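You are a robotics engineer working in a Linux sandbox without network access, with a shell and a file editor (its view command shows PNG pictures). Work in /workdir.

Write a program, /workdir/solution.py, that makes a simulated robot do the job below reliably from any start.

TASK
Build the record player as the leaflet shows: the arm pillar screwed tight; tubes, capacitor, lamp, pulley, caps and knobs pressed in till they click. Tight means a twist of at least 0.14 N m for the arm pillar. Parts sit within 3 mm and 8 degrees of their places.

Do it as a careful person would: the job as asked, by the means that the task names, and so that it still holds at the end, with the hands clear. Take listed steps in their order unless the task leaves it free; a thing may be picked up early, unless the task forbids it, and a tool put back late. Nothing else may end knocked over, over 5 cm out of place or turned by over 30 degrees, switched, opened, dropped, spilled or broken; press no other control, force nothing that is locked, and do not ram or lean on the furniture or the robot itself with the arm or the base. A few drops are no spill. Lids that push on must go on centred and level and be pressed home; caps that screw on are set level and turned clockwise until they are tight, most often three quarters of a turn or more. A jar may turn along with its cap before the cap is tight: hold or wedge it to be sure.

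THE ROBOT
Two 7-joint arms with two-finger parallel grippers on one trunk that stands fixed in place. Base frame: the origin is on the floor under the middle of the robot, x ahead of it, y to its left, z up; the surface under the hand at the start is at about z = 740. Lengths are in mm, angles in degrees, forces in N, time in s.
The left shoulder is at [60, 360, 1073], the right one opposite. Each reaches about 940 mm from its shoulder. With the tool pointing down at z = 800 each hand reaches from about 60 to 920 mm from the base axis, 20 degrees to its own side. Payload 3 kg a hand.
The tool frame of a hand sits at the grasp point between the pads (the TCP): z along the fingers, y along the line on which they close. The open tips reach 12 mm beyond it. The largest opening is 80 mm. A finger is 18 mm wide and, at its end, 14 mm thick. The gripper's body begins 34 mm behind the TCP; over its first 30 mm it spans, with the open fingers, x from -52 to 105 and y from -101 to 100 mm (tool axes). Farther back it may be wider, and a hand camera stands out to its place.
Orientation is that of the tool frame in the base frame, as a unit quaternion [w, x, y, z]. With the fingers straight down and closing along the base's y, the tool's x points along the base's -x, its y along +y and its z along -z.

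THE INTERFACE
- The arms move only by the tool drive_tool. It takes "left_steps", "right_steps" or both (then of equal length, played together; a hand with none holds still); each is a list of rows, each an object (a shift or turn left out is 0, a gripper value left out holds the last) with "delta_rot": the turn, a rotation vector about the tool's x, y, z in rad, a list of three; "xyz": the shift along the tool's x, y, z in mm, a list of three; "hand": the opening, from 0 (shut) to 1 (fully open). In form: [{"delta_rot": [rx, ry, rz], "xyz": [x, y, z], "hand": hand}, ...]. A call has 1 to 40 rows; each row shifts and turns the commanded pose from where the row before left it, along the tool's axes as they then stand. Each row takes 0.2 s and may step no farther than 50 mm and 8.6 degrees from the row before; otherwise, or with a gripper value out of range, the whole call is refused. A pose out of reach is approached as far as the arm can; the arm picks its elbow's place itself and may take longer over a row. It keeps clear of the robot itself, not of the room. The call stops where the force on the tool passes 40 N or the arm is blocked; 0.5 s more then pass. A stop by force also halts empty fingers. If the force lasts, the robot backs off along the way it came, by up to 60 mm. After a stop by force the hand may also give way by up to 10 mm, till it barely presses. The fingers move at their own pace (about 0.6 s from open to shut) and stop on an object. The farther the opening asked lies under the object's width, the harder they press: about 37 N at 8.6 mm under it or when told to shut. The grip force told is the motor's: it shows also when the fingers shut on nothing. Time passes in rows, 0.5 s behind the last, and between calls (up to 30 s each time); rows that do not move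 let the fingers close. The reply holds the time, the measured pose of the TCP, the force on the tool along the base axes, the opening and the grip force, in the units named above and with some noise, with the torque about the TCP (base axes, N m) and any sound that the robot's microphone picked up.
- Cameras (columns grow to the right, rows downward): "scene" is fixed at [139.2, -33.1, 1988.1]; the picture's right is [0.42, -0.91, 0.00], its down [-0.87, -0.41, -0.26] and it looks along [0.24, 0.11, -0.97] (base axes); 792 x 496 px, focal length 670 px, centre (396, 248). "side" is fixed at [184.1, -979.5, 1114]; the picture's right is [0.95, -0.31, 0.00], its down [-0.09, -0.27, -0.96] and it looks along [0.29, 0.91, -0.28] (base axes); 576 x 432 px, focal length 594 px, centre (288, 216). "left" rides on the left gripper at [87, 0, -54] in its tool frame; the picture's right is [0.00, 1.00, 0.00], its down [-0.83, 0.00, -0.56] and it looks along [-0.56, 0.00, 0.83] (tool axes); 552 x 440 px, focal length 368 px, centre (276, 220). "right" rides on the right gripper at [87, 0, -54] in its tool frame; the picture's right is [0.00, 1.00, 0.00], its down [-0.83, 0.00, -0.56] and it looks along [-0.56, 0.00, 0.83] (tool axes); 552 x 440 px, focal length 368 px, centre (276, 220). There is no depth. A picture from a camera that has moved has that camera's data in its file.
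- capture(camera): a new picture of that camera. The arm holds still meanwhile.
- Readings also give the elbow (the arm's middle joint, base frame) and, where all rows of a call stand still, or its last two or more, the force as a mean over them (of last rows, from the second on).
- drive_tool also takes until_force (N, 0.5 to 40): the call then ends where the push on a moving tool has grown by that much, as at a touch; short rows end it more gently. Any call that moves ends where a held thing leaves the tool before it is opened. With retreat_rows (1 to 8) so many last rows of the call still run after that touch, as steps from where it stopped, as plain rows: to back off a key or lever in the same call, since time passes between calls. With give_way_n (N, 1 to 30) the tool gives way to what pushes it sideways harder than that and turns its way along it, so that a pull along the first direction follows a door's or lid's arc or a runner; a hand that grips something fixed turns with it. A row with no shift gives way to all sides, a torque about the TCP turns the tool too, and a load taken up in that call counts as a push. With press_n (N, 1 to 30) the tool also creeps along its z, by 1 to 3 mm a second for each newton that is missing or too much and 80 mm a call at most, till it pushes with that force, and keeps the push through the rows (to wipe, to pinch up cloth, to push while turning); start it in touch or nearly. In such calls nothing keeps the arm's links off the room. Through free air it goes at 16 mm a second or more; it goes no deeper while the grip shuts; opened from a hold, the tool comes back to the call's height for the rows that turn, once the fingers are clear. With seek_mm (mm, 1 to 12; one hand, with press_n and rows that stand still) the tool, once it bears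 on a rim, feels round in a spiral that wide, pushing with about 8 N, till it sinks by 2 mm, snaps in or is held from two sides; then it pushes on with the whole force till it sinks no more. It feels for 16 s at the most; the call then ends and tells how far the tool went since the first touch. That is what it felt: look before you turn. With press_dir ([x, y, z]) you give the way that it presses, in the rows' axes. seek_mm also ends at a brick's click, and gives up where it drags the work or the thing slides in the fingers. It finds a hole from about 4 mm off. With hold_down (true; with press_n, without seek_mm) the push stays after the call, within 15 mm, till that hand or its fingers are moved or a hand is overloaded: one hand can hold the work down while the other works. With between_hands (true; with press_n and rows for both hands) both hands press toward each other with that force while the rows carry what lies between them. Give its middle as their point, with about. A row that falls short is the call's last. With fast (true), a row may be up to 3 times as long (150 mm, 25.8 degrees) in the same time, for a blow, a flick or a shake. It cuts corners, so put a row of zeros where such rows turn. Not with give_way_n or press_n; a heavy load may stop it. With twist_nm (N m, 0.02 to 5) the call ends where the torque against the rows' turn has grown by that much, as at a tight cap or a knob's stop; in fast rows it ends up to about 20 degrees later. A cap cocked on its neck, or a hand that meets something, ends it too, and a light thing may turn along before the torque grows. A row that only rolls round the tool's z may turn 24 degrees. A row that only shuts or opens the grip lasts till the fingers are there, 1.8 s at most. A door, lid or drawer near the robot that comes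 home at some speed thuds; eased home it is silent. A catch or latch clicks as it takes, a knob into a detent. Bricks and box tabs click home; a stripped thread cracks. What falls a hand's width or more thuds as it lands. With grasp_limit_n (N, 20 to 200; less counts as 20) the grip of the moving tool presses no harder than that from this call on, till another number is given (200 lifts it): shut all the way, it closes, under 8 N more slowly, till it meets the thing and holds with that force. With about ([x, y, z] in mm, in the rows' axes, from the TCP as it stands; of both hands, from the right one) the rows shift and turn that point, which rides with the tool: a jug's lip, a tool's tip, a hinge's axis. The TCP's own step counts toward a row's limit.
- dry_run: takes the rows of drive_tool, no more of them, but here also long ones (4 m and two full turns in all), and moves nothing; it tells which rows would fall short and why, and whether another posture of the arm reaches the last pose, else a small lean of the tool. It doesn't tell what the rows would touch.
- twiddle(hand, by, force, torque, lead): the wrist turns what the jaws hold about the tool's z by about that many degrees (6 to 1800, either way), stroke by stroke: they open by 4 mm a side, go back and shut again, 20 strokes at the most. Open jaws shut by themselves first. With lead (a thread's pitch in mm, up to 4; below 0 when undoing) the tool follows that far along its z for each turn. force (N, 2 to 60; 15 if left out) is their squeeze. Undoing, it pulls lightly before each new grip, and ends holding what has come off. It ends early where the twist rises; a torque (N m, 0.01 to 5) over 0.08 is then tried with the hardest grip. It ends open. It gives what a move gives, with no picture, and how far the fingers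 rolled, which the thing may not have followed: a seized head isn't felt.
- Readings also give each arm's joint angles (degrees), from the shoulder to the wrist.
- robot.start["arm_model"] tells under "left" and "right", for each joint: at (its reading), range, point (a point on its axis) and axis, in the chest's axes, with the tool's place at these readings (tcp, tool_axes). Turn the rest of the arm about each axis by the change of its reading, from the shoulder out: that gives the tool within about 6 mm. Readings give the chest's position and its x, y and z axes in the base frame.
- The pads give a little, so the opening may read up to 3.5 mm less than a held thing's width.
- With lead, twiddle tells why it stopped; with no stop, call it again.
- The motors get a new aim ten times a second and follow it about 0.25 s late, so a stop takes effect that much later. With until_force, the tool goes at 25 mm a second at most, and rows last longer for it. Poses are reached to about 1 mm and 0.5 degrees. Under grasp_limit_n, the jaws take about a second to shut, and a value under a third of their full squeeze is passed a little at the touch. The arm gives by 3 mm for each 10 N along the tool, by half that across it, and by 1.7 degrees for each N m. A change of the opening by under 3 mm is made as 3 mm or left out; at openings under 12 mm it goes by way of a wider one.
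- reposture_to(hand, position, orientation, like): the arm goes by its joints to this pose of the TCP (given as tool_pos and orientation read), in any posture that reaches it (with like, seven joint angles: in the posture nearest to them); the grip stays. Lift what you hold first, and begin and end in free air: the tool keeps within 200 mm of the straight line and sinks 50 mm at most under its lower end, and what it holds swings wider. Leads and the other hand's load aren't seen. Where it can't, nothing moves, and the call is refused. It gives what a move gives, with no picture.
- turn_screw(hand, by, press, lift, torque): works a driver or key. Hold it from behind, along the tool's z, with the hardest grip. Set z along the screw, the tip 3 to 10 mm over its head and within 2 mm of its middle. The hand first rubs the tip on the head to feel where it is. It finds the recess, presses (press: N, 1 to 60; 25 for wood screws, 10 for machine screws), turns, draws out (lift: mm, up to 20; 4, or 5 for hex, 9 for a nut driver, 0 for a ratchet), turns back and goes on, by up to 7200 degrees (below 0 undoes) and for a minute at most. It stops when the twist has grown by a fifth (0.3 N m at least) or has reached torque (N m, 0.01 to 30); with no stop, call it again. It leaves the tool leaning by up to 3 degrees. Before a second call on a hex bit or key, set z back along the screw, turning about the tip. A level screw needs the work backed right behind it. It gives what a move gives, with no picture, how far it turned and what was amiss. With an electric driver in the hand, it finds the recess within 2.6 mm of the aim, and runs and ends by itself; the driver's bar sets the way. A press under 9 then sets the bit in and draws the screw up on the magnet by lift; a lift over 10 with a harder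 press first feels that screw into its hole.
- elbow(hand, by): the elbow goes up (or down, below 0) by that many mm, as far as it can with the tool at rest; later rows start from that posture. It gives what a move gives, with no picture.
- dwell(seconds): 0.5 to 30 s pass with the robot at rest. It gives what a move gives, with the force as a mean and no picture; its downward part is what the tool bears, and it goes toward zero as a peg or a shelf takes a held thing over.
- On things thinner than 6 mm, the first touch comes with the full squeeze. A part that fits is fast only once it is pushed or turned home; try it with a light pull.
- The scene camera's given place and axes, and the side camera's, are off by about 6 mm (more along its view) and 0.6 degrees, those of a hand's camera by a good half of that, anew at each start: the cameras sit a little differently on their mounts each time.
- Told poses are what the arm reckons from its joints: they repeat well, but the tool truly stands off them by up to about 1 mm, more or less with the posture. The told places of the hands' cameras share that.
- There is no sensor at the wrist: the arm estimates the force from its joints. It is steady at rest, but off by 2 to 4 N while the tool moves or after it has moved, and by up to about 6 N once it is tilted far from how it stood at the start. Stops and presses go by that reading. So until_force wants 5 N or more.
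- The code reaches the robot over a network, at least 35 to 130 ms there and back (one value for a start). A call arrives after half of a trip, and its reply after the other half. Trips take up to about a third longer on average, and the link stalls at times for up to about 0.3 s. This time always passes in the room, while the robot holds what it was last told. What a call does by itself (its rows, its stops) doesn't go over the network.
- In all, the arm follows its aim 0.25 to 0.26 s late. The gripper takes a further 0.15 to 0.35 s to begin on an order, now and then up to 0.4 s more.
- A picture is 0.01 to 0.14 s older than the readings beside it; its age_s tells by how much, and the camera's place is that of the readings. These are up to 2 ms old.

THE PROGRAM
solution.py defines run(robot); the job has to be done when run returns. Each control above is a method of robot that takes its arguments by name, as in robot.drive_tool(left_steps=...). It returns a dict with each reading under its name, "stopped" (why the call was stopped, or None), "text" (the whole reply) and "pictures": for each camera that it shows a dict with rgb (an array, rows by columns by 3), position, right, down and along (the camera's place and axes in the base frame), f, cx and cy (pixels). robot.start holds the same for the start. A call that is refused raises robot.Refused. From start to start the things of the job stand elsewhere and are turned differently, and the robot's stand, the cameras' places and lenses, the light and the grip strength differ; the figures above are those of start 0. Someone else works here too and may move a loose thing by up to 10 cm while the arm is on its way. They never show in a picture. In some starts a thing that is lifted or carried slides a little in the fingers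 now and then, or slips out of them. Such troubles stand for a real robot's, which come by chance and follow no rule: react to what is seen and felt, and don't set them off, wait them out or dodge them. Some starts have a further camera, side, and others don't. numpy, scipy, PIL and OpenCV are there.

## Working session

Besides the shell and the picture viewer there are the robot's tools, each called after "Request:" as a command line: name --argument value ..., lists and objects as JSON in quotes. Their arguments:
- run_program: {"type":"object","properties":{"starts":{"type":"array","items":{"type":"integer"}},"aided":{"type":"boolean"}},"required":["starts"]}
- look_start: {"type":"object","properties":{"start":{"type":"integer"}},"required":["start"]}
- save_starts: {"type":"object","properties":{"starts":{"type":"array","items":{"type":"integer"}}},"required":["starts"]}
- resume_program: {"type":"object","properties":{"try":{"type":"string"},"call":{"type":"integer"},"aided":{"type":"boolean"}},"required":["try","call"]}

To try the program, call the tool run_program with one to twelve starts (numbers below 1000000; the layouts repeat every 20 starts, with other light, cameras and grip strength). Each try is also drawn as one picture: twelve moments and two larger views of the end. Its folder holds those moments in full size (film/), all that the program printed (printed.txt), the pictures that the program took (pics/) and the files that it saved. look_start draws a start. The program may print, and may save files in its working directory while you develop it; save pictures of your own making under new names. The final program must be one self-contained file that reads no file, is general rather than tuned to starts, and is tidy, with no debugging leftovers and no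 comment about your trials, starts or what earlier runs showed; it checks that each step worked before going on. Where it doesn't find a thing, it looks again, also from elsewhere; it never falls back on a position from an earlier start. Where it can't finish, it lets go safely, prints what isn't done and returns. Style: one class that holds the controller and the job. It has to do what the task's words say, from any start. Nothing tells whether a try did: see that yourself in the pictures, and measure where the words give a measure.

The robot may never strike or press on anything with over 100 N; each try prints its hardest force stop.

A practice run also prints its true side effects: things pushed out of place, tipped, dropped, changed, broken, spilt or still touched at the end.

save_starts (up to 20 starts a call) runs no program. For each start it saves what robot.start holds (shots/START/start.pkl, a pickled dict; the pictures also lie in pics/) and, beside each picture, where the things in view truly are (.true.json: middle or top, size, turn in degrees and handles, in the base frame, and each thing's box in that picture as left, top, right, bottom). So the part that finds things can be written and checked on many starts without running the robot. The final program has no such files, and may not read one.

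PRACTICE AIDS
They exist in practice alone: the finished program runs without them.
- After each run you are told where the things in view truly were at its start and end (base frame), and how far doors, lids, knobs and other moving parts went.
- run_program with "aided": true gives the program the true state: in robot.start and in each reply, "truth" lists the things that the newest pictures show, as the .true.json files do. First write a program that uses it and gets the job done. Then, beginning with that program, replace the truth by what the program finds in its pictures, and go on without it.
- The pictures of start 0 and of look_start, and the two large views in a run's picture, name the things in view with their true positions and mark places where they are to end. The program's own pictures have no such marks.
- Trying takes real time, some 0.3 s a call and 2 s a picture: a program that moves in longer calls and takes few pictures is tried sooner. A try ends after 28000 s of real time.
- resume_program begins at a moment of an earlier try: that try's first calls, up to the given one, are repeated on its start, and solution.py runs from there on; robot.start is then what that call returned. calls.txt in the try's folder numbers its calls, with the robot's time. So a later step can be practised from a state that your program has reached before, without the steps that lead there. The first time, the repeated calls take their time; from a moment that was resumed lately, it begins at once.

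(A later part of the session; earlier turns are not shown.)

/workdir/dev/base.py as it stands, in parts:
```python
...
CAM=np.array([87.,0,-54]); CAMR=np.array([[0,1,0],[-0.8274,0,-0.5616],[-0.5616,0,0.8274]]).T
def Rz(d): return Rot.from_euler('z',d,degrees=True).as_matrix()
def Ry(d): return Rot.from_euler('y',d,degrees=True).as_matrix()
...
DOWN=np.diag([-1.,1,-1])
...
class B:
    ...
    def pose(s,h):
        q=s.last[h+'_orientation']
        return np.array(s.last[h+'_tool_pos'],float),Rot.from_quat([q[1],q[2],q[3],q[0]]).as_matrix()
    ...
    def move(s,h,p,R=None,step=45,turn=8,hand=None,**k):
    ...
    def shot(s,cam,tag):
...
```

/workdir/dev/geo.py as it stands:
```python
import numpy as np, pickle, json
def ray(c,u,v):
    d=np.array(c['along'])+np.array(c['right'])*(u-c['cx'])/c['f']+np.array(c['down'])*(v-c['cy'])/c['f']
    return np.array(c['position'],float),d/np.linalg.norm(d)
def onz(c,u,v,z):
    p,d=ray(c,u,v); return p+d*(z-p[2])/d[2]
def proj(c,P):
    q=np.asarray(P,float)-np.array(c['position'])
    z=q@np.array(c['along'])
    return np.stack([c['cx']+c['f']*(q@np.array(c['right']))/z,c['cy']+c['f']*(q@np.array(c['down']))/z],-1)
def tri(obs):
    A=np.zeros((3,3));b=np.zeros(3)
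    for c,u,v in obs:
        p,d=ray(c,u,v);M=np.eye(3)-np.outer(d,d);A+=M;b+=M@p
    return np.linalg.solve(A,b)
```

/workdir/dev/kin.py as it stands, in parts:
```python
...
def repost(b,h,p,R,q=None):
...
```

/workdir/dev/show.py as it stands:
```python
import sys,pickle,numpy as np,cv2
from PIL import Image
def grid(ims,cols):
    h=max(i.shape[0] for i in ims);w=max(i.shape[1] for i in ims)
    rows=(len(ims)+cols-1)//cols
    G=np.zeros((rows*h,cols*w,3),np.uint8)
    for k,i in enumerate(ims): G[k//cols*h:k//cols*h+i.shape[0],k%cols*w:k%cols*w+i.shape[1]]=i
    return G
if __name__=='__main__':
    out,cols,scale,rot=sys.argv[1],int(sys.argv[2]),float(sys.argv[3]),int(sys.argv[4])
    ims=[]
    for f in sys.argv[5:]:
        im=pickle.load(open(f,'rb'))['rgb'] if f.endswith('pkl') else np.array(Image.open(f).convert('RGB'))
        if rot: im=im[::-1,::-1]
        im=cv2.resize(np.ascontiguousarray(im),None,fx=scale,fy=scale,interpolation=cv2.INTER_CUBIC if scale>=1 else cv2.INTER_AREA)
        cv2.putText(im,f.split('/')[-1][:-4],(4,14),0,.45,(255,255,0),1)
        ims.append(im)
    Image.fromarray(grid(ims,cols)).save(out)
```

View /workdir/view/a.png

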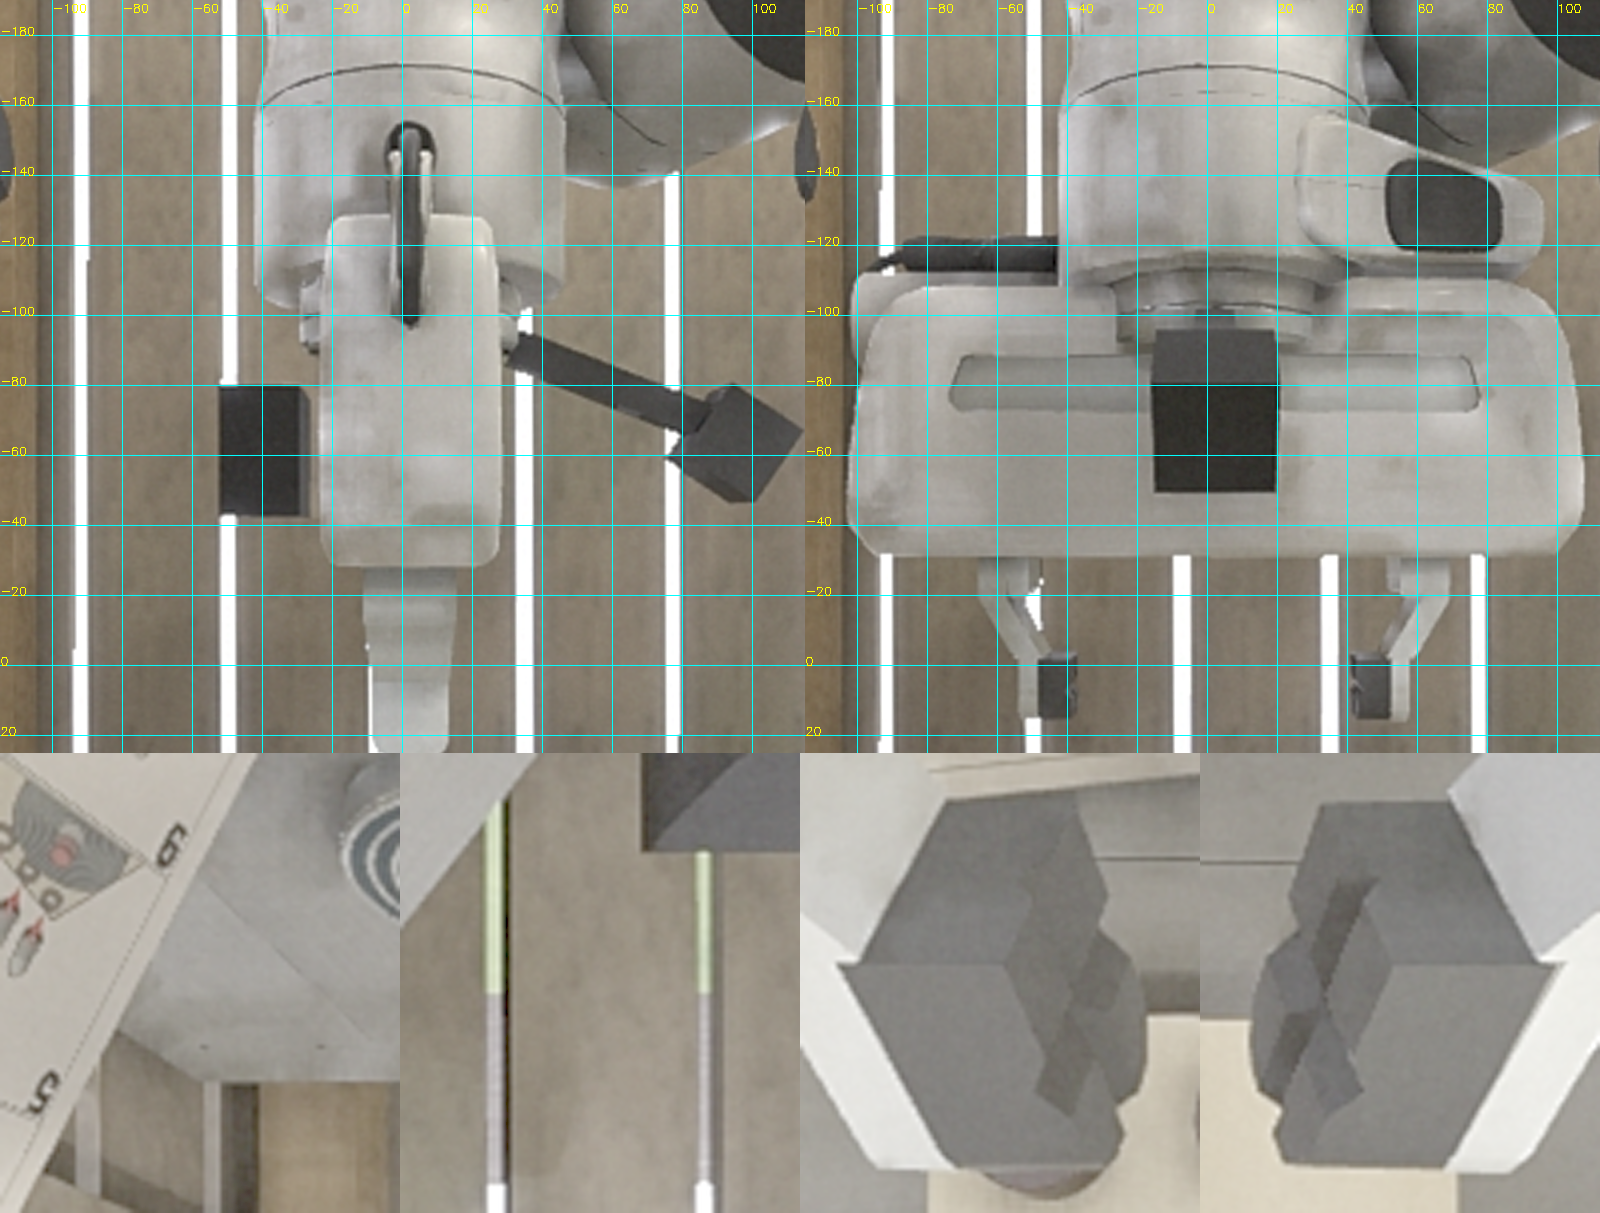

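```bash
cd /workdir
cat > dev/e4.py <<'EOF'
def run(robot):
    b=B(robot)
    for h,s in(('left',1),('right',-1)):
        p,R=b.pose(h); b.move(h,[p[0],p[1],1090],R)
        R=Ry(20)@DOWN
        repost(b,h,[450,s*450,1080],R)
    for h,s in(('left',1),('right',-1)):
        for x,y,tilt,yaw in((570,470,12,0),(540,150,12,-15),(420,150,32,-15),(420,470,32,0)):
            R=Rz(yaw*s)@Ry(tilt)@DOWN
            p=np.array([x,s*y,1150])-R@CAM
            if repost(b,h,p,R): b.shot(h,'sv')
EOF
cat dev/base.py dev/kin.py dev/e4.py > solution.py
```

```text
(no output)
```

Request:
run_program --starts '[0,1,2,3,4,5,6,7,8,9]' --aided true

```text
start 0: the program ran to its end; ended at 21 s after 20 calls; force stops 0; side effects: none; picture: runs/006_start0/film.png
truly, at the start (base frame, mm): idler wheel middle [317.0, 572.0, 745.0], turned -54.0 degrees; platter bearing middle [353.0, 457.0, 750.0], turned -75.0 degrees; platter middle [630.0, 482.0, 760.0], turned 54.0 degrees; output transformer middle [434.0, -296.0, 760.0], turned 157.0 degrees; arm rest middle [645.0, -321.0, 762.0], turned -128.0 degrees; tone arm middle [575.0, -212.0, 753.0], turned -92.0 degrees; counterweight middle [624.0, -410.0, 747.0], turned 156.0 degrees; motor pulley middle [357.0, 310.0, 749.0], turned 47.0 degrees; spindle cap middle [409.0, 346.0, 748.0], turned 93.0 degrees; amplifier tube middle [408.0, 563.0, 755.0], turned 145.0 degrees; amplifier tube middle [306.0, 213.0, 755.0], turned -56.0 degrees; capacitor middle [367.0, -182.0, 756.0], turned 159.0 degrees; pilot lamp middle [428.0, -117.0, 749.0], turned 23.0 degrees; arm pillar middle [486.0, -425.0, 753.0], turned -137.0 degrees; pivot cap middle [533.0, -321.0, 748.0], turned 133.0 degrees; control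 knob middle [351.0, -123.0, 749.0], turned -47.0 degrees
truly, at the end (base frame, mm): idler wheel middle [317.0, 572.0, 745.0], turned -54.0 degrees; platter bearing middle [353.0, 457.0, 750.0], turned -75.0 degrees; platter middle [630.0, 482.0, 760.0], turned 54.0 degrees; output transformer middle [434.0, -296.0, 760.0], turned 157.0 degrees; arm rest middle [645.0, -321.0, 762.0], turned -128.0 degrees; tone arm middle [575.0, -212.0, 753.0], turned -92.0 degrees; counterweight middle [624.0, -410.0, 747.0], turned 156.0 degrees; motor pulley middle [357.0, 310.0, 749.0], turned 47.0 degrees; spindle cap middle [409.0, 346.0, 748.0], turned 93.0 degrees; amplifier tube middle [408.0, 563.0, 755.0], turned 145.0 degrees; amplifier tube middle [306.0, 213.0, 755.0], turned -56.0 degrees; capacitor middle [367.0, -182.0, 756.0], turned 159.0 degrees; pilot lamp middle [428.0, -117.0, 749.0], turned 23.0 degrees; arm pillar middle [486.0, -425.0, 753.0], turned -137.0 degrees; pivot cap middle [533.0, -321.0, 748.0], turned 133.0 degrees; control knob middle [351.0, -123.0, 749.0], turned -47.0 degrees

start 1: the program ran to its end; ended at 23 s after 20 calls; force stops 0; side effects: none; picture: runs/006_start1/film.png
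truly, at the start (base frame, mm): idler wheel middle [541.0, 312.0, 745.0], turned -7.0 degrees; platter bearing middle [399.0, 441.0, 750.0], turned -12.0 degrees; platter middle [696.0, 293.0, 760.0], turned 163.0 degrees; output transformer middle [463.0, -424.0, 760.0], turned 7.0 degrees; arm rest middle [680.0, -381.0, 762.0], turned -18.0 degrees; tone arm middle [591.0, -262.0, 753.0], turned -88.0 degrees; counterweight middle [518.0, -345.0, 747.0], turned 106.0 degrees; motor pulley middle [534.0, 175.0, 749.0], turned -142.0 degrees; spindle cap middle [510.0, 452.0, 748.0], turned -146.0 degrees; amplifier tube middle [399.0, 206.0, 755.0], turned -144.0 degrees; amplifier tube middle [391.0, -41.0, 755.0], turned 101.0 degrees; capacitor middle [673.0, -554.0, 756.0], turned 68.0 degrees; pilot lamp middle [504.0, -545.0, 749.0], turned 152.0 degrees; arm pillar middle [399.0, -116.0, 753.0], turned -9.0 degrees; pivot cap middle [433.0, -476.0, 748.0], turned 7.0 degrees; control knob middle [763.0, -328.0, 749.0], turned -60.0 degrees
truly, at the end (base frame, mm): idler wheel middle [541.0, 312.0, 745.0], turned -7.0 degrees; platter bearing middle [399.0, 441.0, 750.0], turned -12.0 degrees; platter middle [696.0, 293.0, 760.0], turned 163.0 degrees; output transformer middle [463.0, -424.0, 760.0], turned 7.0 degrees; arm rest middle [680.0, -381.0, 762.0], turned -18.0 degrees; tone arm middle [591.0, -262.0, 753.0], turned -88.0 degrees; counterweight middle [518.0, -345.0, 747.0], turned 106.0 degrees; motor pulley middle [534.0, 175.0, 749.0], turned -142.0 degrees; spindle cap middle [510.0, 452.0, 748.0], turned -146.0 degrees; amplifier tube middle [399.0, 206.0, 755.0], turned -144.0 degrees; amplifier tube middle [391.0, -41.0, 755.0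], turned 101.0 degrees; capacitor middle [673.0, -554.0, 756.0], turned 68.0 degrees; pilot lamp middle [504.0, -545.0, 749.0], turned 152.0 degrees; arm pillar middle [399.0, -116.0, 753.0], turned -9.0 degrees; pivot cap middle [433.0, -476.0, 748.0], turned 7.0 degrees; control knob middle [763.0, -328.0, 749.0], turned -60.0 degrees

start 2: the program ran to its end; ended at 22 s after 20 calls; force stops 0; side effects: none; picture: runs/006_start2/film.png
truly, at the start (base frame, mm): idler wheel middle [362.0, 374.0, 745.0], turned 28.0 degrees; platter bearing middle [441.0, 338.0, 750.0], turned 77.0 degrees; platter middle [687.0, 493.0, 760.0], turned 67.0 degrees; output transformer middle [834.0, -166.0, 760.0], turned 136.0 degrees; arm rest middle [513.0, -264.0, 762.0], turned 127.0 degrees; tone arm middle [543.0, -138.0, 753.0], turned -89.0 degrees; counterweight middle [760.0, -257.0, 747.0], turned 76.0 degrees; motor pulley middle [455.0, 489.0, 749.0], turned -44.0 degrees; spindle cap middle [753.0, 139.0, 748.0], turned 50.0 degrees; amplifier tube middle [490.0, 415.0, 755.0], turned 133.0 degrees; amplifier tube middle [448.0, 614.0, 755.0], turned -95.0 degrees; capacitor middle [716.0, -147.0, 756.0], turned 127.0 degrees; pilot lamp middle [404.0, -186.0, 749.0], turned 96.0 degrees; arm pillar middle [351.0, -282.0, 753.0], turned 143.0 degrees; pivot cap middle [569.0, -196.0, 748.0], turned -164.0 degrees; control knob middle [722.0, -329.0, 749.0], turned -20.0 degrees
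truly, at the end (base frame, mm): idler wheel middle [362.0, 374.0, 745.0], turned 28.0 degrees; platter bearing middle [441.0, 338.0, 750.0], turned 77.0 degrees; platter middle [687.0, 493.0, 760.0], turned 67.0 degrees; output transformer middle [834.0, -166.0, 760.0], turned 136.0 degrees; arm rest middle [513.0, -264.0, 762.0], turned 127.0 degrees; tone arm middle [543.0, -138.0, 753.0], turned -89.0 degrees; counterweight middle [760.0, -257.0, 747.0], turned 76.0 degrees; motor pulley middle [455.0, 489.0, 749.0], turned -44.0 degrees; spindle cap middle [753.0, 139.0, 748.0], turned 50.0 degrees; amplifier tube middle [490.0, 415.0, 755.0], turned 133.0 degrees; amplifier tube middle [448.0, 614.0, 755.0], turned -95.0 degrees; capacitor middle [716.0, -147.0, 756.0], turned 127.0 degrees; pilot lamp middle [404.0, -186.0, 749.0], turned 96.0 degrees; arm pillar middle [351.0, -282.0, 753.0], turned 143.0 degrees; pivot cap middle [569.0, -196.0, 748.0], turned -164.0 degrees; control knob middle [722.0, -329.0, 749.0], turned -20.0 degrees

start 3: the program ran to its end; ended at 22 s after 20 calls; force stops 0; side effects: none; picture: runs/006_start3/film.png
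truly, at the start (base frame, mm): idler wheel middle [405.0, 261.0, 745.0], turned 59.0 degrees; platter bearing middle [329.0, 173.0, 750.0], turned -87.0 degrees; platter middle [637.0, 330.0, 760.0], turned 158.0 degrees; output transformer middle [366.0, -322.0, 760.0], turned -125.0 degrees; arm rest middle [316.0, -186.0, 762.0], turned -177.0 degrees; tone arm middle [502.0, -251.0, 753.0], turned 94.0 degrees; counterweight middle [542.0, -480.0, 747.0], turned 43.0 degrees; motor pulley middle [464.0, 354.0, 749.0], turned -56.0 degrees; spindle cap middle [309.0, -109.0, 748.0], turned 16.0 degrees; amplifier tube middle [301.0, 366.0, 755.0], turned -122.0 degrees; amplifier tube middle [439.0, 468.0, 755.0], turned -53.0 degrees; capacitor middle [411.0, -407.0, 756.0], turned -13.0 degrees; pilot lamp middle [406.0, -456.0, 749.0], turned -14.0 degrees; arm pillar middle [596.0, -313.0, 753.0], turned -174.0 degrees; pivot cap middle [485.0, -457.0, 748.0], turned 72.0 degrees; control knob middle [682.0, -352.0, 749.0], turned -152.0 degrees
truly, at the end (base frame, mm): idler wheel middle [405.0, 261.0, 745.0], turned 59.0 degrees; platter bearing middle [329.0, 173.0, 750.0], turned -87.0 degrees; platter middle [637.0, 330.0, 760.0], turned 158.0 degrees; output transformer middle [366.0, -322.0, 760.0], turned -125.0 degrees; arm rest middle [316.0, -186.0, 762.0], turned -177.0 degrees; tone arm middle [502.0, -251.0, 753.0], turned 94.0 degrees; counterweight middle [542.0, -480.0, 747.0], turned 43.0 degrees; motor pulley middle [464.0, 354.0, 749.0], turned -56.0 degrees; spindle cap middle [309.0, -109.0, 748.0], turned 16.0 degrees; amplifier tube middle [301.0, 366.0, 755.0], turned -122.0 degrees; amplifier tube middle [439.0, 468.0, 755.0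], turned -53.0 degrees; capacitor middle [411.0, -407.0, 756.0], turned -13.0 degrees; pilot lamp middle [406.0, -456.0, 749.0], turned -14.0 degrees; arm pillar middle [596.0, -313.0, 753.0], turned -174.0 degrees; pivot cap middle [485.0, -457.0, 748.0], turned 72.0 degrees; control knob middle [682.0, -352.0, 749.0], turned -152.0 degrees

start 4: the program ran to its end; ended at 20 s after 20 calls; force stops 0; side effects: none; picture: runs/006_start4/film.png
truly, at the start (base frame, mm): idler wheel middle [458.0, 342.0, 745.0], turned -131.0 degrees; platter bearing middle [469.0, 499.0, 750.0], turned -161.0 degrees; platter middle [812.0, 427.0, 760.0], turned -149.0 degrees; output transformer middle [689.0, -426.0, 760.0], turned -71.0 degrees; arm rest middle [449.0, 7.0, 762.0], turned 21.0 degrees; tone arm middle [568.0, -272.0, 753.0], turned -90.0 degrees; counterweight middle [474.0, -187.0, 747.0], turned -50.0 degrees; motor pulley middle [449.0, 403.0, 749.0], turned -87.0 degrees; spindle cap middle [646.0, 385.0, 748.0], turned 47.0 degrees; amplifier tube middle [453.0, 183.0, 755.0], turned 37.0 degrees; amplifier tube middle [626.0, 278.0, 755.0], turned -153.0 degrees; capacitor middle [599.0, -482.0, 756.0], turned 149.0 degrees; pilot lamp middle [480.0, -353.0, 749.0], turned 117.0 degrees; arm pillar middle [677.0, -353.0, 753.0], turned -131.0 degrees; pivot cap middle [847.0, -237.0, 748.0], turned 35.0 degrees; control knob middle [792.0, -278.0, 749.0], turned 36.0 degrees
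truly, at the end (base frame, mm): idler wheel middle [458.0, 342.0, 745.0], turned -131.0 degrees; platter bearing middle [469.0, 499.0, 750.0], turned -161.0 degrees; platter middle [812.0, 427.0, 760.0], turned -149.0 degrees; output transformer middle [689.0, -426.0, 760.0], turned -71.0 degrees; arm rest middle [449.0, 7.0, 762.0], turned 21.0 degrees; tone arm middle [568.0, -272.0, 753.0], turned -90.0 degrees; counterweight middle [474.0, -187.0, 747.0], turned -50.0 degrees; motor pulley middle [449.0, 403.0, 749.0], turned -87.0 degrees; spindle cap middle [646.0, 385.0, 748.0], turned 47.0 degrees; amplifier tube middle [453.0, 183.0, 755.0], turned 37.0 degrees; amplifier tube middle [626.0, 278.0, 755.0], turned -153.0 degrees; capacitor middle [599.0, -482.0, 756.0], turned 149.0 degrees; pilot lamp middle [480.0, -353.0, 749.0], turned 117.0 degrees; arm pillar middle [677.0, -353.0, 753.0], turned -131.0 degrees; pivot cap middle [847.0, -237.0, 748.0], turned 35.0 degrees; control knob middle [792.0, -278.0, 749.0], turned 36.0 degrees

start 5: the program ran to its end; ended at 22 s after 20 calls; force stops 0; side effects: none; picture: runs/006_start5/film.png
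truly, at the start (base frame, mm): idler wheel middle [578.0, 334.0, 745.0], turned 40.0 degrees; platter bearing middle [528.0, 405.0, 750.0], turned 74.0 degrees; platter middle [681.0, 511.0, 760.0], turned 112.0 degrees; output transformer middle [610.0, -351.0, 760.0], turned 52.0 degrees; arm rest middle [381.0, -7.0, 762.0], turned 97.0 degrees; tone arm middle [572.0, -107.0, 753.0], turned -86.0 degrees; counterweight middle [513.0, -195.0, 747.0], turned 14.0 degrees; motor pulley middle [373.0, 533.0, 749.0], turned -52.0 degrees; spindle cap middle [388.0, 173.0, 748.0], turned 69.0 degrees; amplifier tube middle [393.0, 286.0, 755.0], turned 68.0 degrees; amplifier tube middle [467.0, 481.0, 755.0], turned -168.0 degrees; capacitor middle [618.0, -220.0, 756.0], turned -148.0 degrees; pilot lamp middle [382.0, -84.0, 749.0], turned -48.0 degrees; arm pillar middle [495.0, -387.0, 753.0], turned 57.0 degrees; pivot cap middle [421.0, -276.0, 748.0], turned 62.0 degrees; control knob middle [690.0, -199.0, 749.0], turned 83.0 degrees
truly, at the end (base frame, mm): idler wheel middle [578.0, 334.0, 745.0], turned 40.0 degrees; platter bearing middle [528.0, 405.0, 750.0], turned 74.0 degrees; platter middle [681.0, 511.0, 760.0], turned 112.0 degrees; output transformer middle [610.0, -351.0, 760.0], turned 52.0 degrees; arm rest middle [381.0, -7.0, 762.0], turned 97.0 degrees; tone arm middle [572.0, -107.0, 753.0], turned -86.0 degrees; counterweight middle [513.0, -195.0, 747.0], turned 14.0 degrees; motor pulley middle [373.0, 533.0, 749.0], turned -52.0 degrees; spindle cap middle [388.0, 173.0, 748.0], turned 69.0 degrees; amplifier tube middle [393.0, 286.0, 755.0], turned 68.0 degrees; amplifier tube middle [467.0, 481.0, 755.0], turned -168.0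 degrees; capacitor middle [618.0, -220.0, 756.0], turned -148.0 degrees; pilot lamp middle [382.0, -84.0, 749.0], turned -48.0 degrees; arm pillar middle [495.0, -387.0, 753.0], turned 57.0 degrees; pivot cap middle [421.0, -276.0, 748.0], turned 62.0 degrees; control knob middle [690.0, -199.0, 749.0], turned 83.0 degrees

start 6: the program ran to its end; ended at 23 s after 20 calls; force stops 0; side effects: none; picture: runs/006_start6/film.png
truly, at the start (base frame, mm): idler wheel middle [432.0, 309.0, 745.0], turned 166.0 degrees; platter bearing middle [321.0, 301.0, 750.0], turned -179.0 degrees; platter middle [589.0, 502.0, 760.0], turned 83.0 degrees; output transformer middle [529.0, -371.0, 760.0], turned 81.0 degrees; arm rest middle [725.0, -159.0, 762.0], turned -70.0 degrees; tone arm middle [435.0, -206.0, 753.0], turned -92.0 degrees; counterweight middle [522.0, -436.0, 747.0], turned 158.0 degrees; motor pulley middle [559.0, 297.0, 749.0], turned 11.0 degrees; spindle cap middle [561.0, 356.0, 748.0], turned 52.0 degrees; amplifier tube middle [418.0, 515.0, 755.0], turned 136.0 degrees; amplifier tube middle [337.0, 160.0, 755.0], turned 176.0 degrees; capacitor middle [698.0, -255.0, 756.0], turned -165.0 degrees; pilot lamp middle [363.0, -346.0, 749.0], turned 89.0 degrees; arm pillar middle [778.0, -224.0, 753.0], turned 60.0 degrees; pivot cap middle [365.0, -78.0, 748.0], turned -114.0 degrees; control knob middle [362.0, 13.0, 749.0], turned -151.0 degrees
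truly, at the end (base frame, mm): idler wheel middle [432.0, 309.0, 745.0], turned 166.0 degrees; platter bearing middle [321.0, 301.0, 750.0], turned -179.0 degrees; platter middle [589.0, 502.0, 760.0], turned 83.0 degrees; output transformer middle [529.0, -371.0, 760.0], turned 81.0 degrees; arm rest middle [725.0, -159.0, 762.0], turned -70.0 degrees; tone arm middle [435.0, -206.0, 753.0], turned -92.0 degrees; counterweight middle [522.0, -436.0, 747.0], turned 158.0 degrees; motor pulley middle [559.0, 297.0, 749.0], turned 11.0 degrees; spindle cap middle [561.0, 356.0, 748.0], turned 52.0 degrees; amplifier tube middle [418.0, 515.0, 755.0], turned 136.0 degrees; amplifier tube middle [337.0, 160.0, 755.0], turned 176.0 degrees; capacitor middle [698.0, -255.0, 756.0], turned -165.0 degrees; pilot lamp middle [363.0, -346.0, 749.0], turned 89.0 degrees; arm pillar middle [778.0, -224.0, 753.0], turned 60.0 degrees; pivot cap middle [365.0, -78.0, 748.0], turned -114.0 degrees; control knob middle [362.0, 13.0, 749.0], turned -151.0 degrees

start 7: the program ran to its end; ended at 25 s after 20 calls; force stops 0; side effects: none; picture: runs/006_start7/film.png
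truly, at the start (base frame, mm): idler wheel middle [295.0, 194.0, 745.0], turned -179.0 degrees; platter bearing middle [285.0, 245.0, 750.0], turned -25.0 degrees; platter middle [548.0, 283.0, 760.0], turned -93.0 degrees; output transformer middle [281.0, -92.0, 760.0], turned 11.0 degrees; arm rest middle [567.0, -371.0, 762.0], turned 47.0 degrees; tone arm middle [500.0, -213.0, 753.0], turned -97.0 degrees; counterweight middle [477.0, -503.0, 747.0], turned 46.0 degrees; motor pulley middle [310.0, 139.0, 749.0], turned -36.0 degrees; spindle cap middle [421.0, 422.0, 748.0], turned -50.0 degrees; amplifier tube middle [378.0, 237.0, 755.0], turned 153.0 degrees; amplifier tube middle [256.0, 318.0, 755.0], turned 12.0 degrees; capacitor middle [406.0, -438.0, 756.0], turned 43.0 degrees; pilot lamp middle [484.0, -415.0, 749.0], turned -73.0 degrees; arm pillar middle [429.0, -306.0, 753.0], turned -157.0 degrees; pivot cap middle [632.0, -288.0, 748.0], turned 148.0 degrees; control knob middle [270.0, -1.0, 749.0], turned 84.0 degrees
truly, at the end (base frame, mm): idler wheel middle [295.0, 194.0, 745.0], turned -179.0 degrees; platter bearing middle [285.0, 245.0, 750.0], turned -25.0 degrees; platter middle [548.0, 283.0, 760.0], turned -93.0 degrees; output transformer middle [281.0, -92.0, 760.0], turned 11.0 degrees; arm rest middle [567.0, -371.0, 762.0], turned 47.0 degrees; tone arm middle [500.0, -213.0, 753.0], turned -97.0 degrees; counterweight middle [477.0, -503.0, 747.0], turned 46.0 degrees; motor pulley middle [310.0, 139.0, 749.0], turned -36.0 degrees; spindle cap middle [421.0, 422.0, 748.0], turned -50.0 degrees; amplifier tube middle [378.0, 237.0, 755.0], turned 153.0 degrees; amplifier tube middle [256.0, 318.0, 755.0], turned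 12.0 degrees; capacitor middle [406.0, -438.0, 756.0], turned 43.0 degrees; pilot lamp middle [484.0, -415.0, 749.0], turned -73.0 degrees; arm pillar middle [429.0, -306.0, 753.0], turned -157.0 degrees; pivot cap middle [632.0, -288.0, 748.0], turned 148.0 degrees; control knob middle [270.0, -1.0, 749.0], turned 84.0 degrees

start 8: the program ran to its end; ended at 23 s after 20 calls; force stops 0; side effects: none; picture: runs/006_start8/film.png
truly, at the start (base frame, mm): idler wheel middle [410.0, 283.0, 745.0], turned -57.0 degrees; platter bearing middle [458.0, 514.0, 750.0], turned 75.0 degrees; platter middle [677.0, 297.0, 760.0], turned -86.0 degrees; output transformer middle [676.0, -425.0, 760.0], turned -103.0 degrees; arm rest middle [547.0, -285.0, 762.0], turned -67.0 degrees; tone arm middle [542.0, -218.0, 753.0], turned -98.0 degrees; counterweight middle [535.0, -336.0, 747.0], turned -175.0 degrees; motor pulley middle [431.0, 424.0, 749.0], turned 174.0 degrees; spindle cap middle [487.0, 314.0, 748.0], turned -167.0 degrees; amplifier tube middle [346.0, 408.0, 754.0], turned -97.0 degrees; amplifier tube middle [546.0, 320.0, 755.0], turned -94.0 degrees; capacitor middle [839.0, -424.0, 756.0], turned 109.0 degrees; pilot lamp middle [490.0, -513.0, 749.0], turned -67.0 degrees; arm pillar middle [701.0, -221.0, 753.0], turned -89.0 degrees; pivot cap middle [498.0, -445.0, 748.0], turned -174.0 degrees; control knob middle [401.0, 44.0, 749.0], turned -20.0 degrees
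truly, at the end (base frame, mm): idler wheel middle [410.0, 283.0, 745.0], turned -57.0 degrees; platter bearing middle [458.0, 514.0, 750.0], turned 75.0 degrees; platter middle [677.0, 297.0, 760.0], turned -86.0 degrees; output transformer middle [676.0, -425.0, 760.0], turned -103.0 degrees; arm rest middle [547.0, -285.0, 762.0], turned -67.0 degrees; tone arm middle [542.0, -218.0, 753.0], turned -98.0 degrees; counterweight middle [535.0, -336.0, 747.0], turned -175.0 degrees; motor pulley middle [431.0, 424.0, 749.0], turned 174.0 degrees; spindle cap middle [487.0, 314.0, 748.0], turned -167.0 degrees; amplifier tube middle [346.0, 408.0, 754.0], turned -97.0 degrees; amplifier tube middle [546.0, 320.0, 755.0], turned -94.0 degrees; capacitor middle [839.0, -424.0, 756.0], turned 109.0 degrees; pilot lamp middle [490.0, -513.0, 749.0], turned -67.0 degrees; arm pillar middle [701.0, -221.0, 753.0], turned -89.0 degrees; pivot cap middle [498.0, -445.0, 748.0], turned -174.0 degrees; control knob middle [401.0, 44.0, 749.0], turned -20.0 degrees

start 9: the program ran to its end; ended at 20 s after 20 calls; force stops 0; side effects: none; picture: runs/006_start9/film.png
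truly, at the start (base frame, mm): idler wheel middle [564.0, 187.0, 745.0], turned -140.0 degrees; platter bearing middle [586.0, 317.0, 750.0], turned 22.0 degrees; platter middle [801.0, 296.0, 760.0], turned -172.0 degrees; output transformer middle [727.0, -379.0, 760.0], turned 138.0 degrees; arm rest middle [460.0, -351.0, 762.0], turned 139.0 degrees; tone arm middle [782.0, -293.0, 753.0], turned -91.0 degrees; counterweight middle [629.0, -271.0, 747.0], turned 155.0 degrees; motor pulley middle [576.0, 398.0, 749.0], turned -173.0 degrees; spindle cap middle [485.0, 271.0, 748.0], turned -44.0 degrees; amplifier tube middle [491.0, 104.0, 755.0], turned 139.0 degrees; amplifier tube middle [652.0, 408.0, 755.0], turned -125.0 degrees; capacitor middle [803.0, -428.0, 756.0], turned -86.0 degrees; pilot lamp middle [623.0, -362.0, 749.0], turned -15.0 degrees; arm pillar middle [864.0, -492.0, 753.0], turned 141.0 degrees; pivot cap middle [500.0, -174.0, 748.0], turned -125.0 degrees; control knob middle [527.0, -299.0, 749.0], turned 61.0 degrees
truly, at the end (base frame, mm): idler wheel middle [564.0, 187.0, 745.0], turned -140.0 degrees; platter bearing middle [586.0, 317.0, 750.0], turned 22.0 degrees; platter middle [801.0, 296.0, 760.0], turned -172.0 degrees; output transformer middle [727.0, -379.0, 760.0], turned 138.0 degrees; arm rest middle [460.0, -351.0, 762.0], turned 139.0 degrees; tone arm middle [782.0, -293.0, 753.0], turned -91.0 degrees; counterweight middle [629.0, -271.0, 747.0], turned 155.0 degrees; motor pulley middle [576.0, 398.0, 749.0], turned -173.0 degrees; spindle cap middle [485.0, 271.0, 748.0], turned -44.0 degrees; amplifier tube middle [491.0, 104.0, 755.0], turned 139.0 degrees; amplifier tube middle [652.0, 408.0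, 755.0], turned -125.0 degrees; capacitor middle [803.0, -428.0, 756.0], turned -86.0 degrees; pilot lamp middle [623.0, -362.0, 749.0], turned -15.0 degrees; arm pillar middle [864.0, -492.0, 753.0], turned 141.0 degrees; pivot cap middle [500.0, -174.0, 748.0], turned -125.0 degrees; control knob middle [527.0, -299.0, 749.0], turned 61.0 degrees
```

```bash
ls /workdir/runs
```

```text
002_start0
003_start0
004_start0
005_start0
006_start0
006_start1
006_start2
006_start3
006_start4
006_start5
006_start6
006_start7
006_start8
006_start9
```

```bash
cd /workdir; python3 dev/show.py view/a.png 4 0.72 1 runs/006_start2/shot_00[12]* runs/006_start2/shot_006* runs/006_start2/shot_005* runs/006_start2/shot_004* runs/006_start2/shot_003* runs/006_start2/shot_00[78]* runs/006_start7/shot_00[12]* runs/006_start7/shot_006* runs/006_start7/shot_005* runs/006_start7/shot_004* runs/006_start7/shot_003* runs/006_start7/shot_00[78]*
```

```text
(no output)
```

View /workdir/view/a.png

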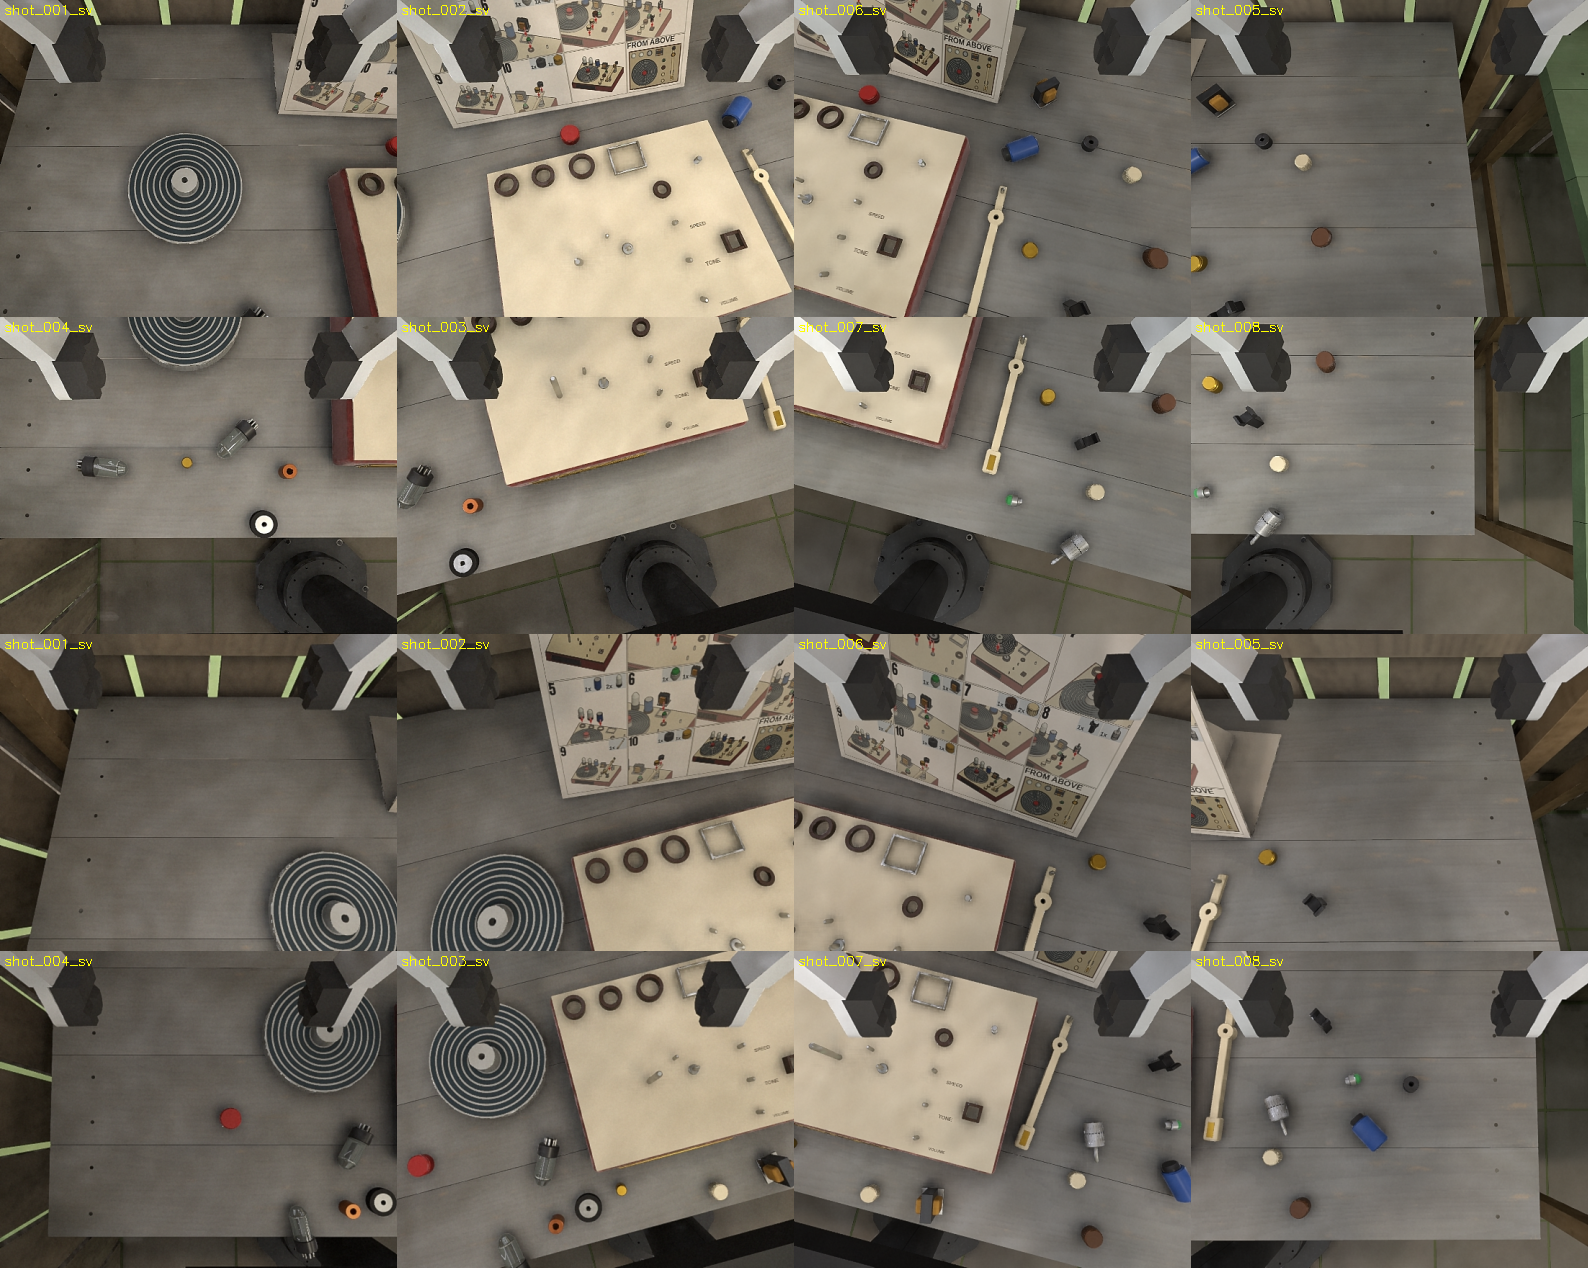

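```bash
cd /workdir; cat > dev/rect.py <<'EOF'
import sys,pickle,glob,numpy as np,cv2
sys.path.insert(0,'dev')
from geo import *
from PIL import Image
np.set_printoptions(precision=1,suppress=True)
S={int(f.split('shot_')[1][:3]):pickle.load(open(f,'rb')) for f in glob.glob('runs/003_start0/shot*pkl')}
def U(k,x,y,ox,oy): # from the 1.5x rotated montage
    return (S[k],552-(x-ox)/1.5,440-(y-oy)/1.5)
o={14:(0,0),15:(828,0),18:(0,660),19:(828,660),22:(0,0),23:(828,0),24:(0,660),25:(828,660)}
def T(name,*obs):
    ob=[U(k,x,y,*o[k]) for k,x,y in obs]; P=tri(ob)
    print(name,P,[np.round(proj(c,P)-[u,v],1).tolist() for c,u,v in ob])
T('corner BR',(14,697,548),(15,1411,542),(24,604,1157))
T('corner far R',(18,581,826),(22,801,222),(23,1377,222),(24,510,744))
T('stud top',(14,628,227),(18,448,1010),(22,765,303),(23,1279,301),(24,435,777))
T('lamp ring top',(14,516,275),(15,1082,52),(18,247,1094),(19,1437,1097),(22,597,378),(23,1091,378),(24,302,823),(25,1371,820))
T('cap ring',(14,346,168),(19,1127,902),(22,318,249),(25,1173,751))
T('tube ring',(14,250,168),(19,952,902),(22,178,247),(25,1069,749))
T('spindle',(14,265,389),(22,33,492),(25,1037,791))
T('pulley',(14,358,343),(19,1148,1235),(22,300,482),(25,1173,857),(24,67,862))
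T('idler',(14,396,383),(19,1218,1316),(22,376,556),(25,1221,881),(24,92,887),(15,836,234))
T('speed',(15,1076,190),(18,239,1253),(19,1446,1256),(22,640,509),(23,1054,509),(24,284,876),(25,1392,871))
T('tone',(15,1074,342),(14,518,439),(24,264,959),(25,1414,955))
T('vol',(15,1074,489),(14,519,519),(24,238,1069),(25,1445,1063))
T('rest',(15,1279,323),(14,626,427),(24,446,954),(25,1584,946))
T('frame',(14,459,176),(18,141,912),(19,1334,917),(22,486,258),(23,1026,258))
for n,(x,y) in dict(FL=(122,548),FR=(697,548),B=(400,129)).items(): print(n,onz(*U(14,x,y,0,0),790))
EOF
python3 dev/rect.py
```

```text
corner BR [349.9 -63.7 803.3] [[-0.1, 0.5], [1.0, -0.7], [-0.8, -0.0]]
corner far R [592.2 -64.8 799.8] [[0.7, 1.0], [-1.1, -1.1], [1.1, 0.2], [-0.6, 0.3]]
stud top [533.1 -20.1 813.7] [[-0.3, 1.2], [2.2, 0.9], [-3.0, -1.4], [0.4, -1.4], [0.2, 0.5]]
lamp ring top [506.7  41.2 806.6] [[-0.0, 0.8], [-0.6, -1.0], [-0.2, 0.6], [2.1, 0.8], [-1.4, -2.3], [1.1, -0.9], [0.5, 0.8], [-1.1, 1.2]]
cap ring [567.4 137.6 806.9] [[-0.6, 0.8], [0.0, -1.0], [0.0, -0.7], [0.6, 0.3]]
tube ring [567.2 191.9 808. ] [[-0.6, 1.1], [-0.6, -1.2], [0.6, -0.7], [0.6, 0.4]]
spindle [447.1 168.6 856.9] [[-2.7, 1.5], [-0.1, -3.8], [4.7, 1.9]]
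pulley [467.6 129.4 815. ] [[-1.0, 0.4], [-0.6, 1.8], [-1.1, -3.0], [1.3, 0.6], [1.9, 0.7]]
idler [446.4 108.7 820.6] [[-0.3, 1.0], [0.5, 1.4], [0.3, -5.6], [-0.1, 1.0], [1.2, 1.5], [-1.4, -0.5]]
speed [461.   41.2 813.9] [[0.3, -0.8], [-0.7, 1.5], [2.3, 2.4], [-2.3, -3.4], [0.8, -1.5], [0.4, 1.6], [-1.0, 1.2]]
tone [414.8  41.6 814.2] [[0.1, -0.5], [0.1, 0.8], [1.2, -0.8], [-1.5, 0.3]]
vol [370.8  41.3 815.5] [[0.5, 0.2], [0.3, 0.8], [1.4, -1.0], [-2.5, -0.1]]
rest [420.9 -20.5 811. ] [[1.0, -0.1], [-0.9, 0.7], [1.5, 0.5], [-1.4, -1.5]]
frame [562.4  73.6 807.7] [[-0.4, 0.4], [-0.5, -1.7], [1.9, -1.1], [1.1, 0.1], [-2.1, 1.4]]
FL [343.9 273.8 790. ]
FR [344.3 -70.4 790. ]
B [595.2 107.9 790. ]
```

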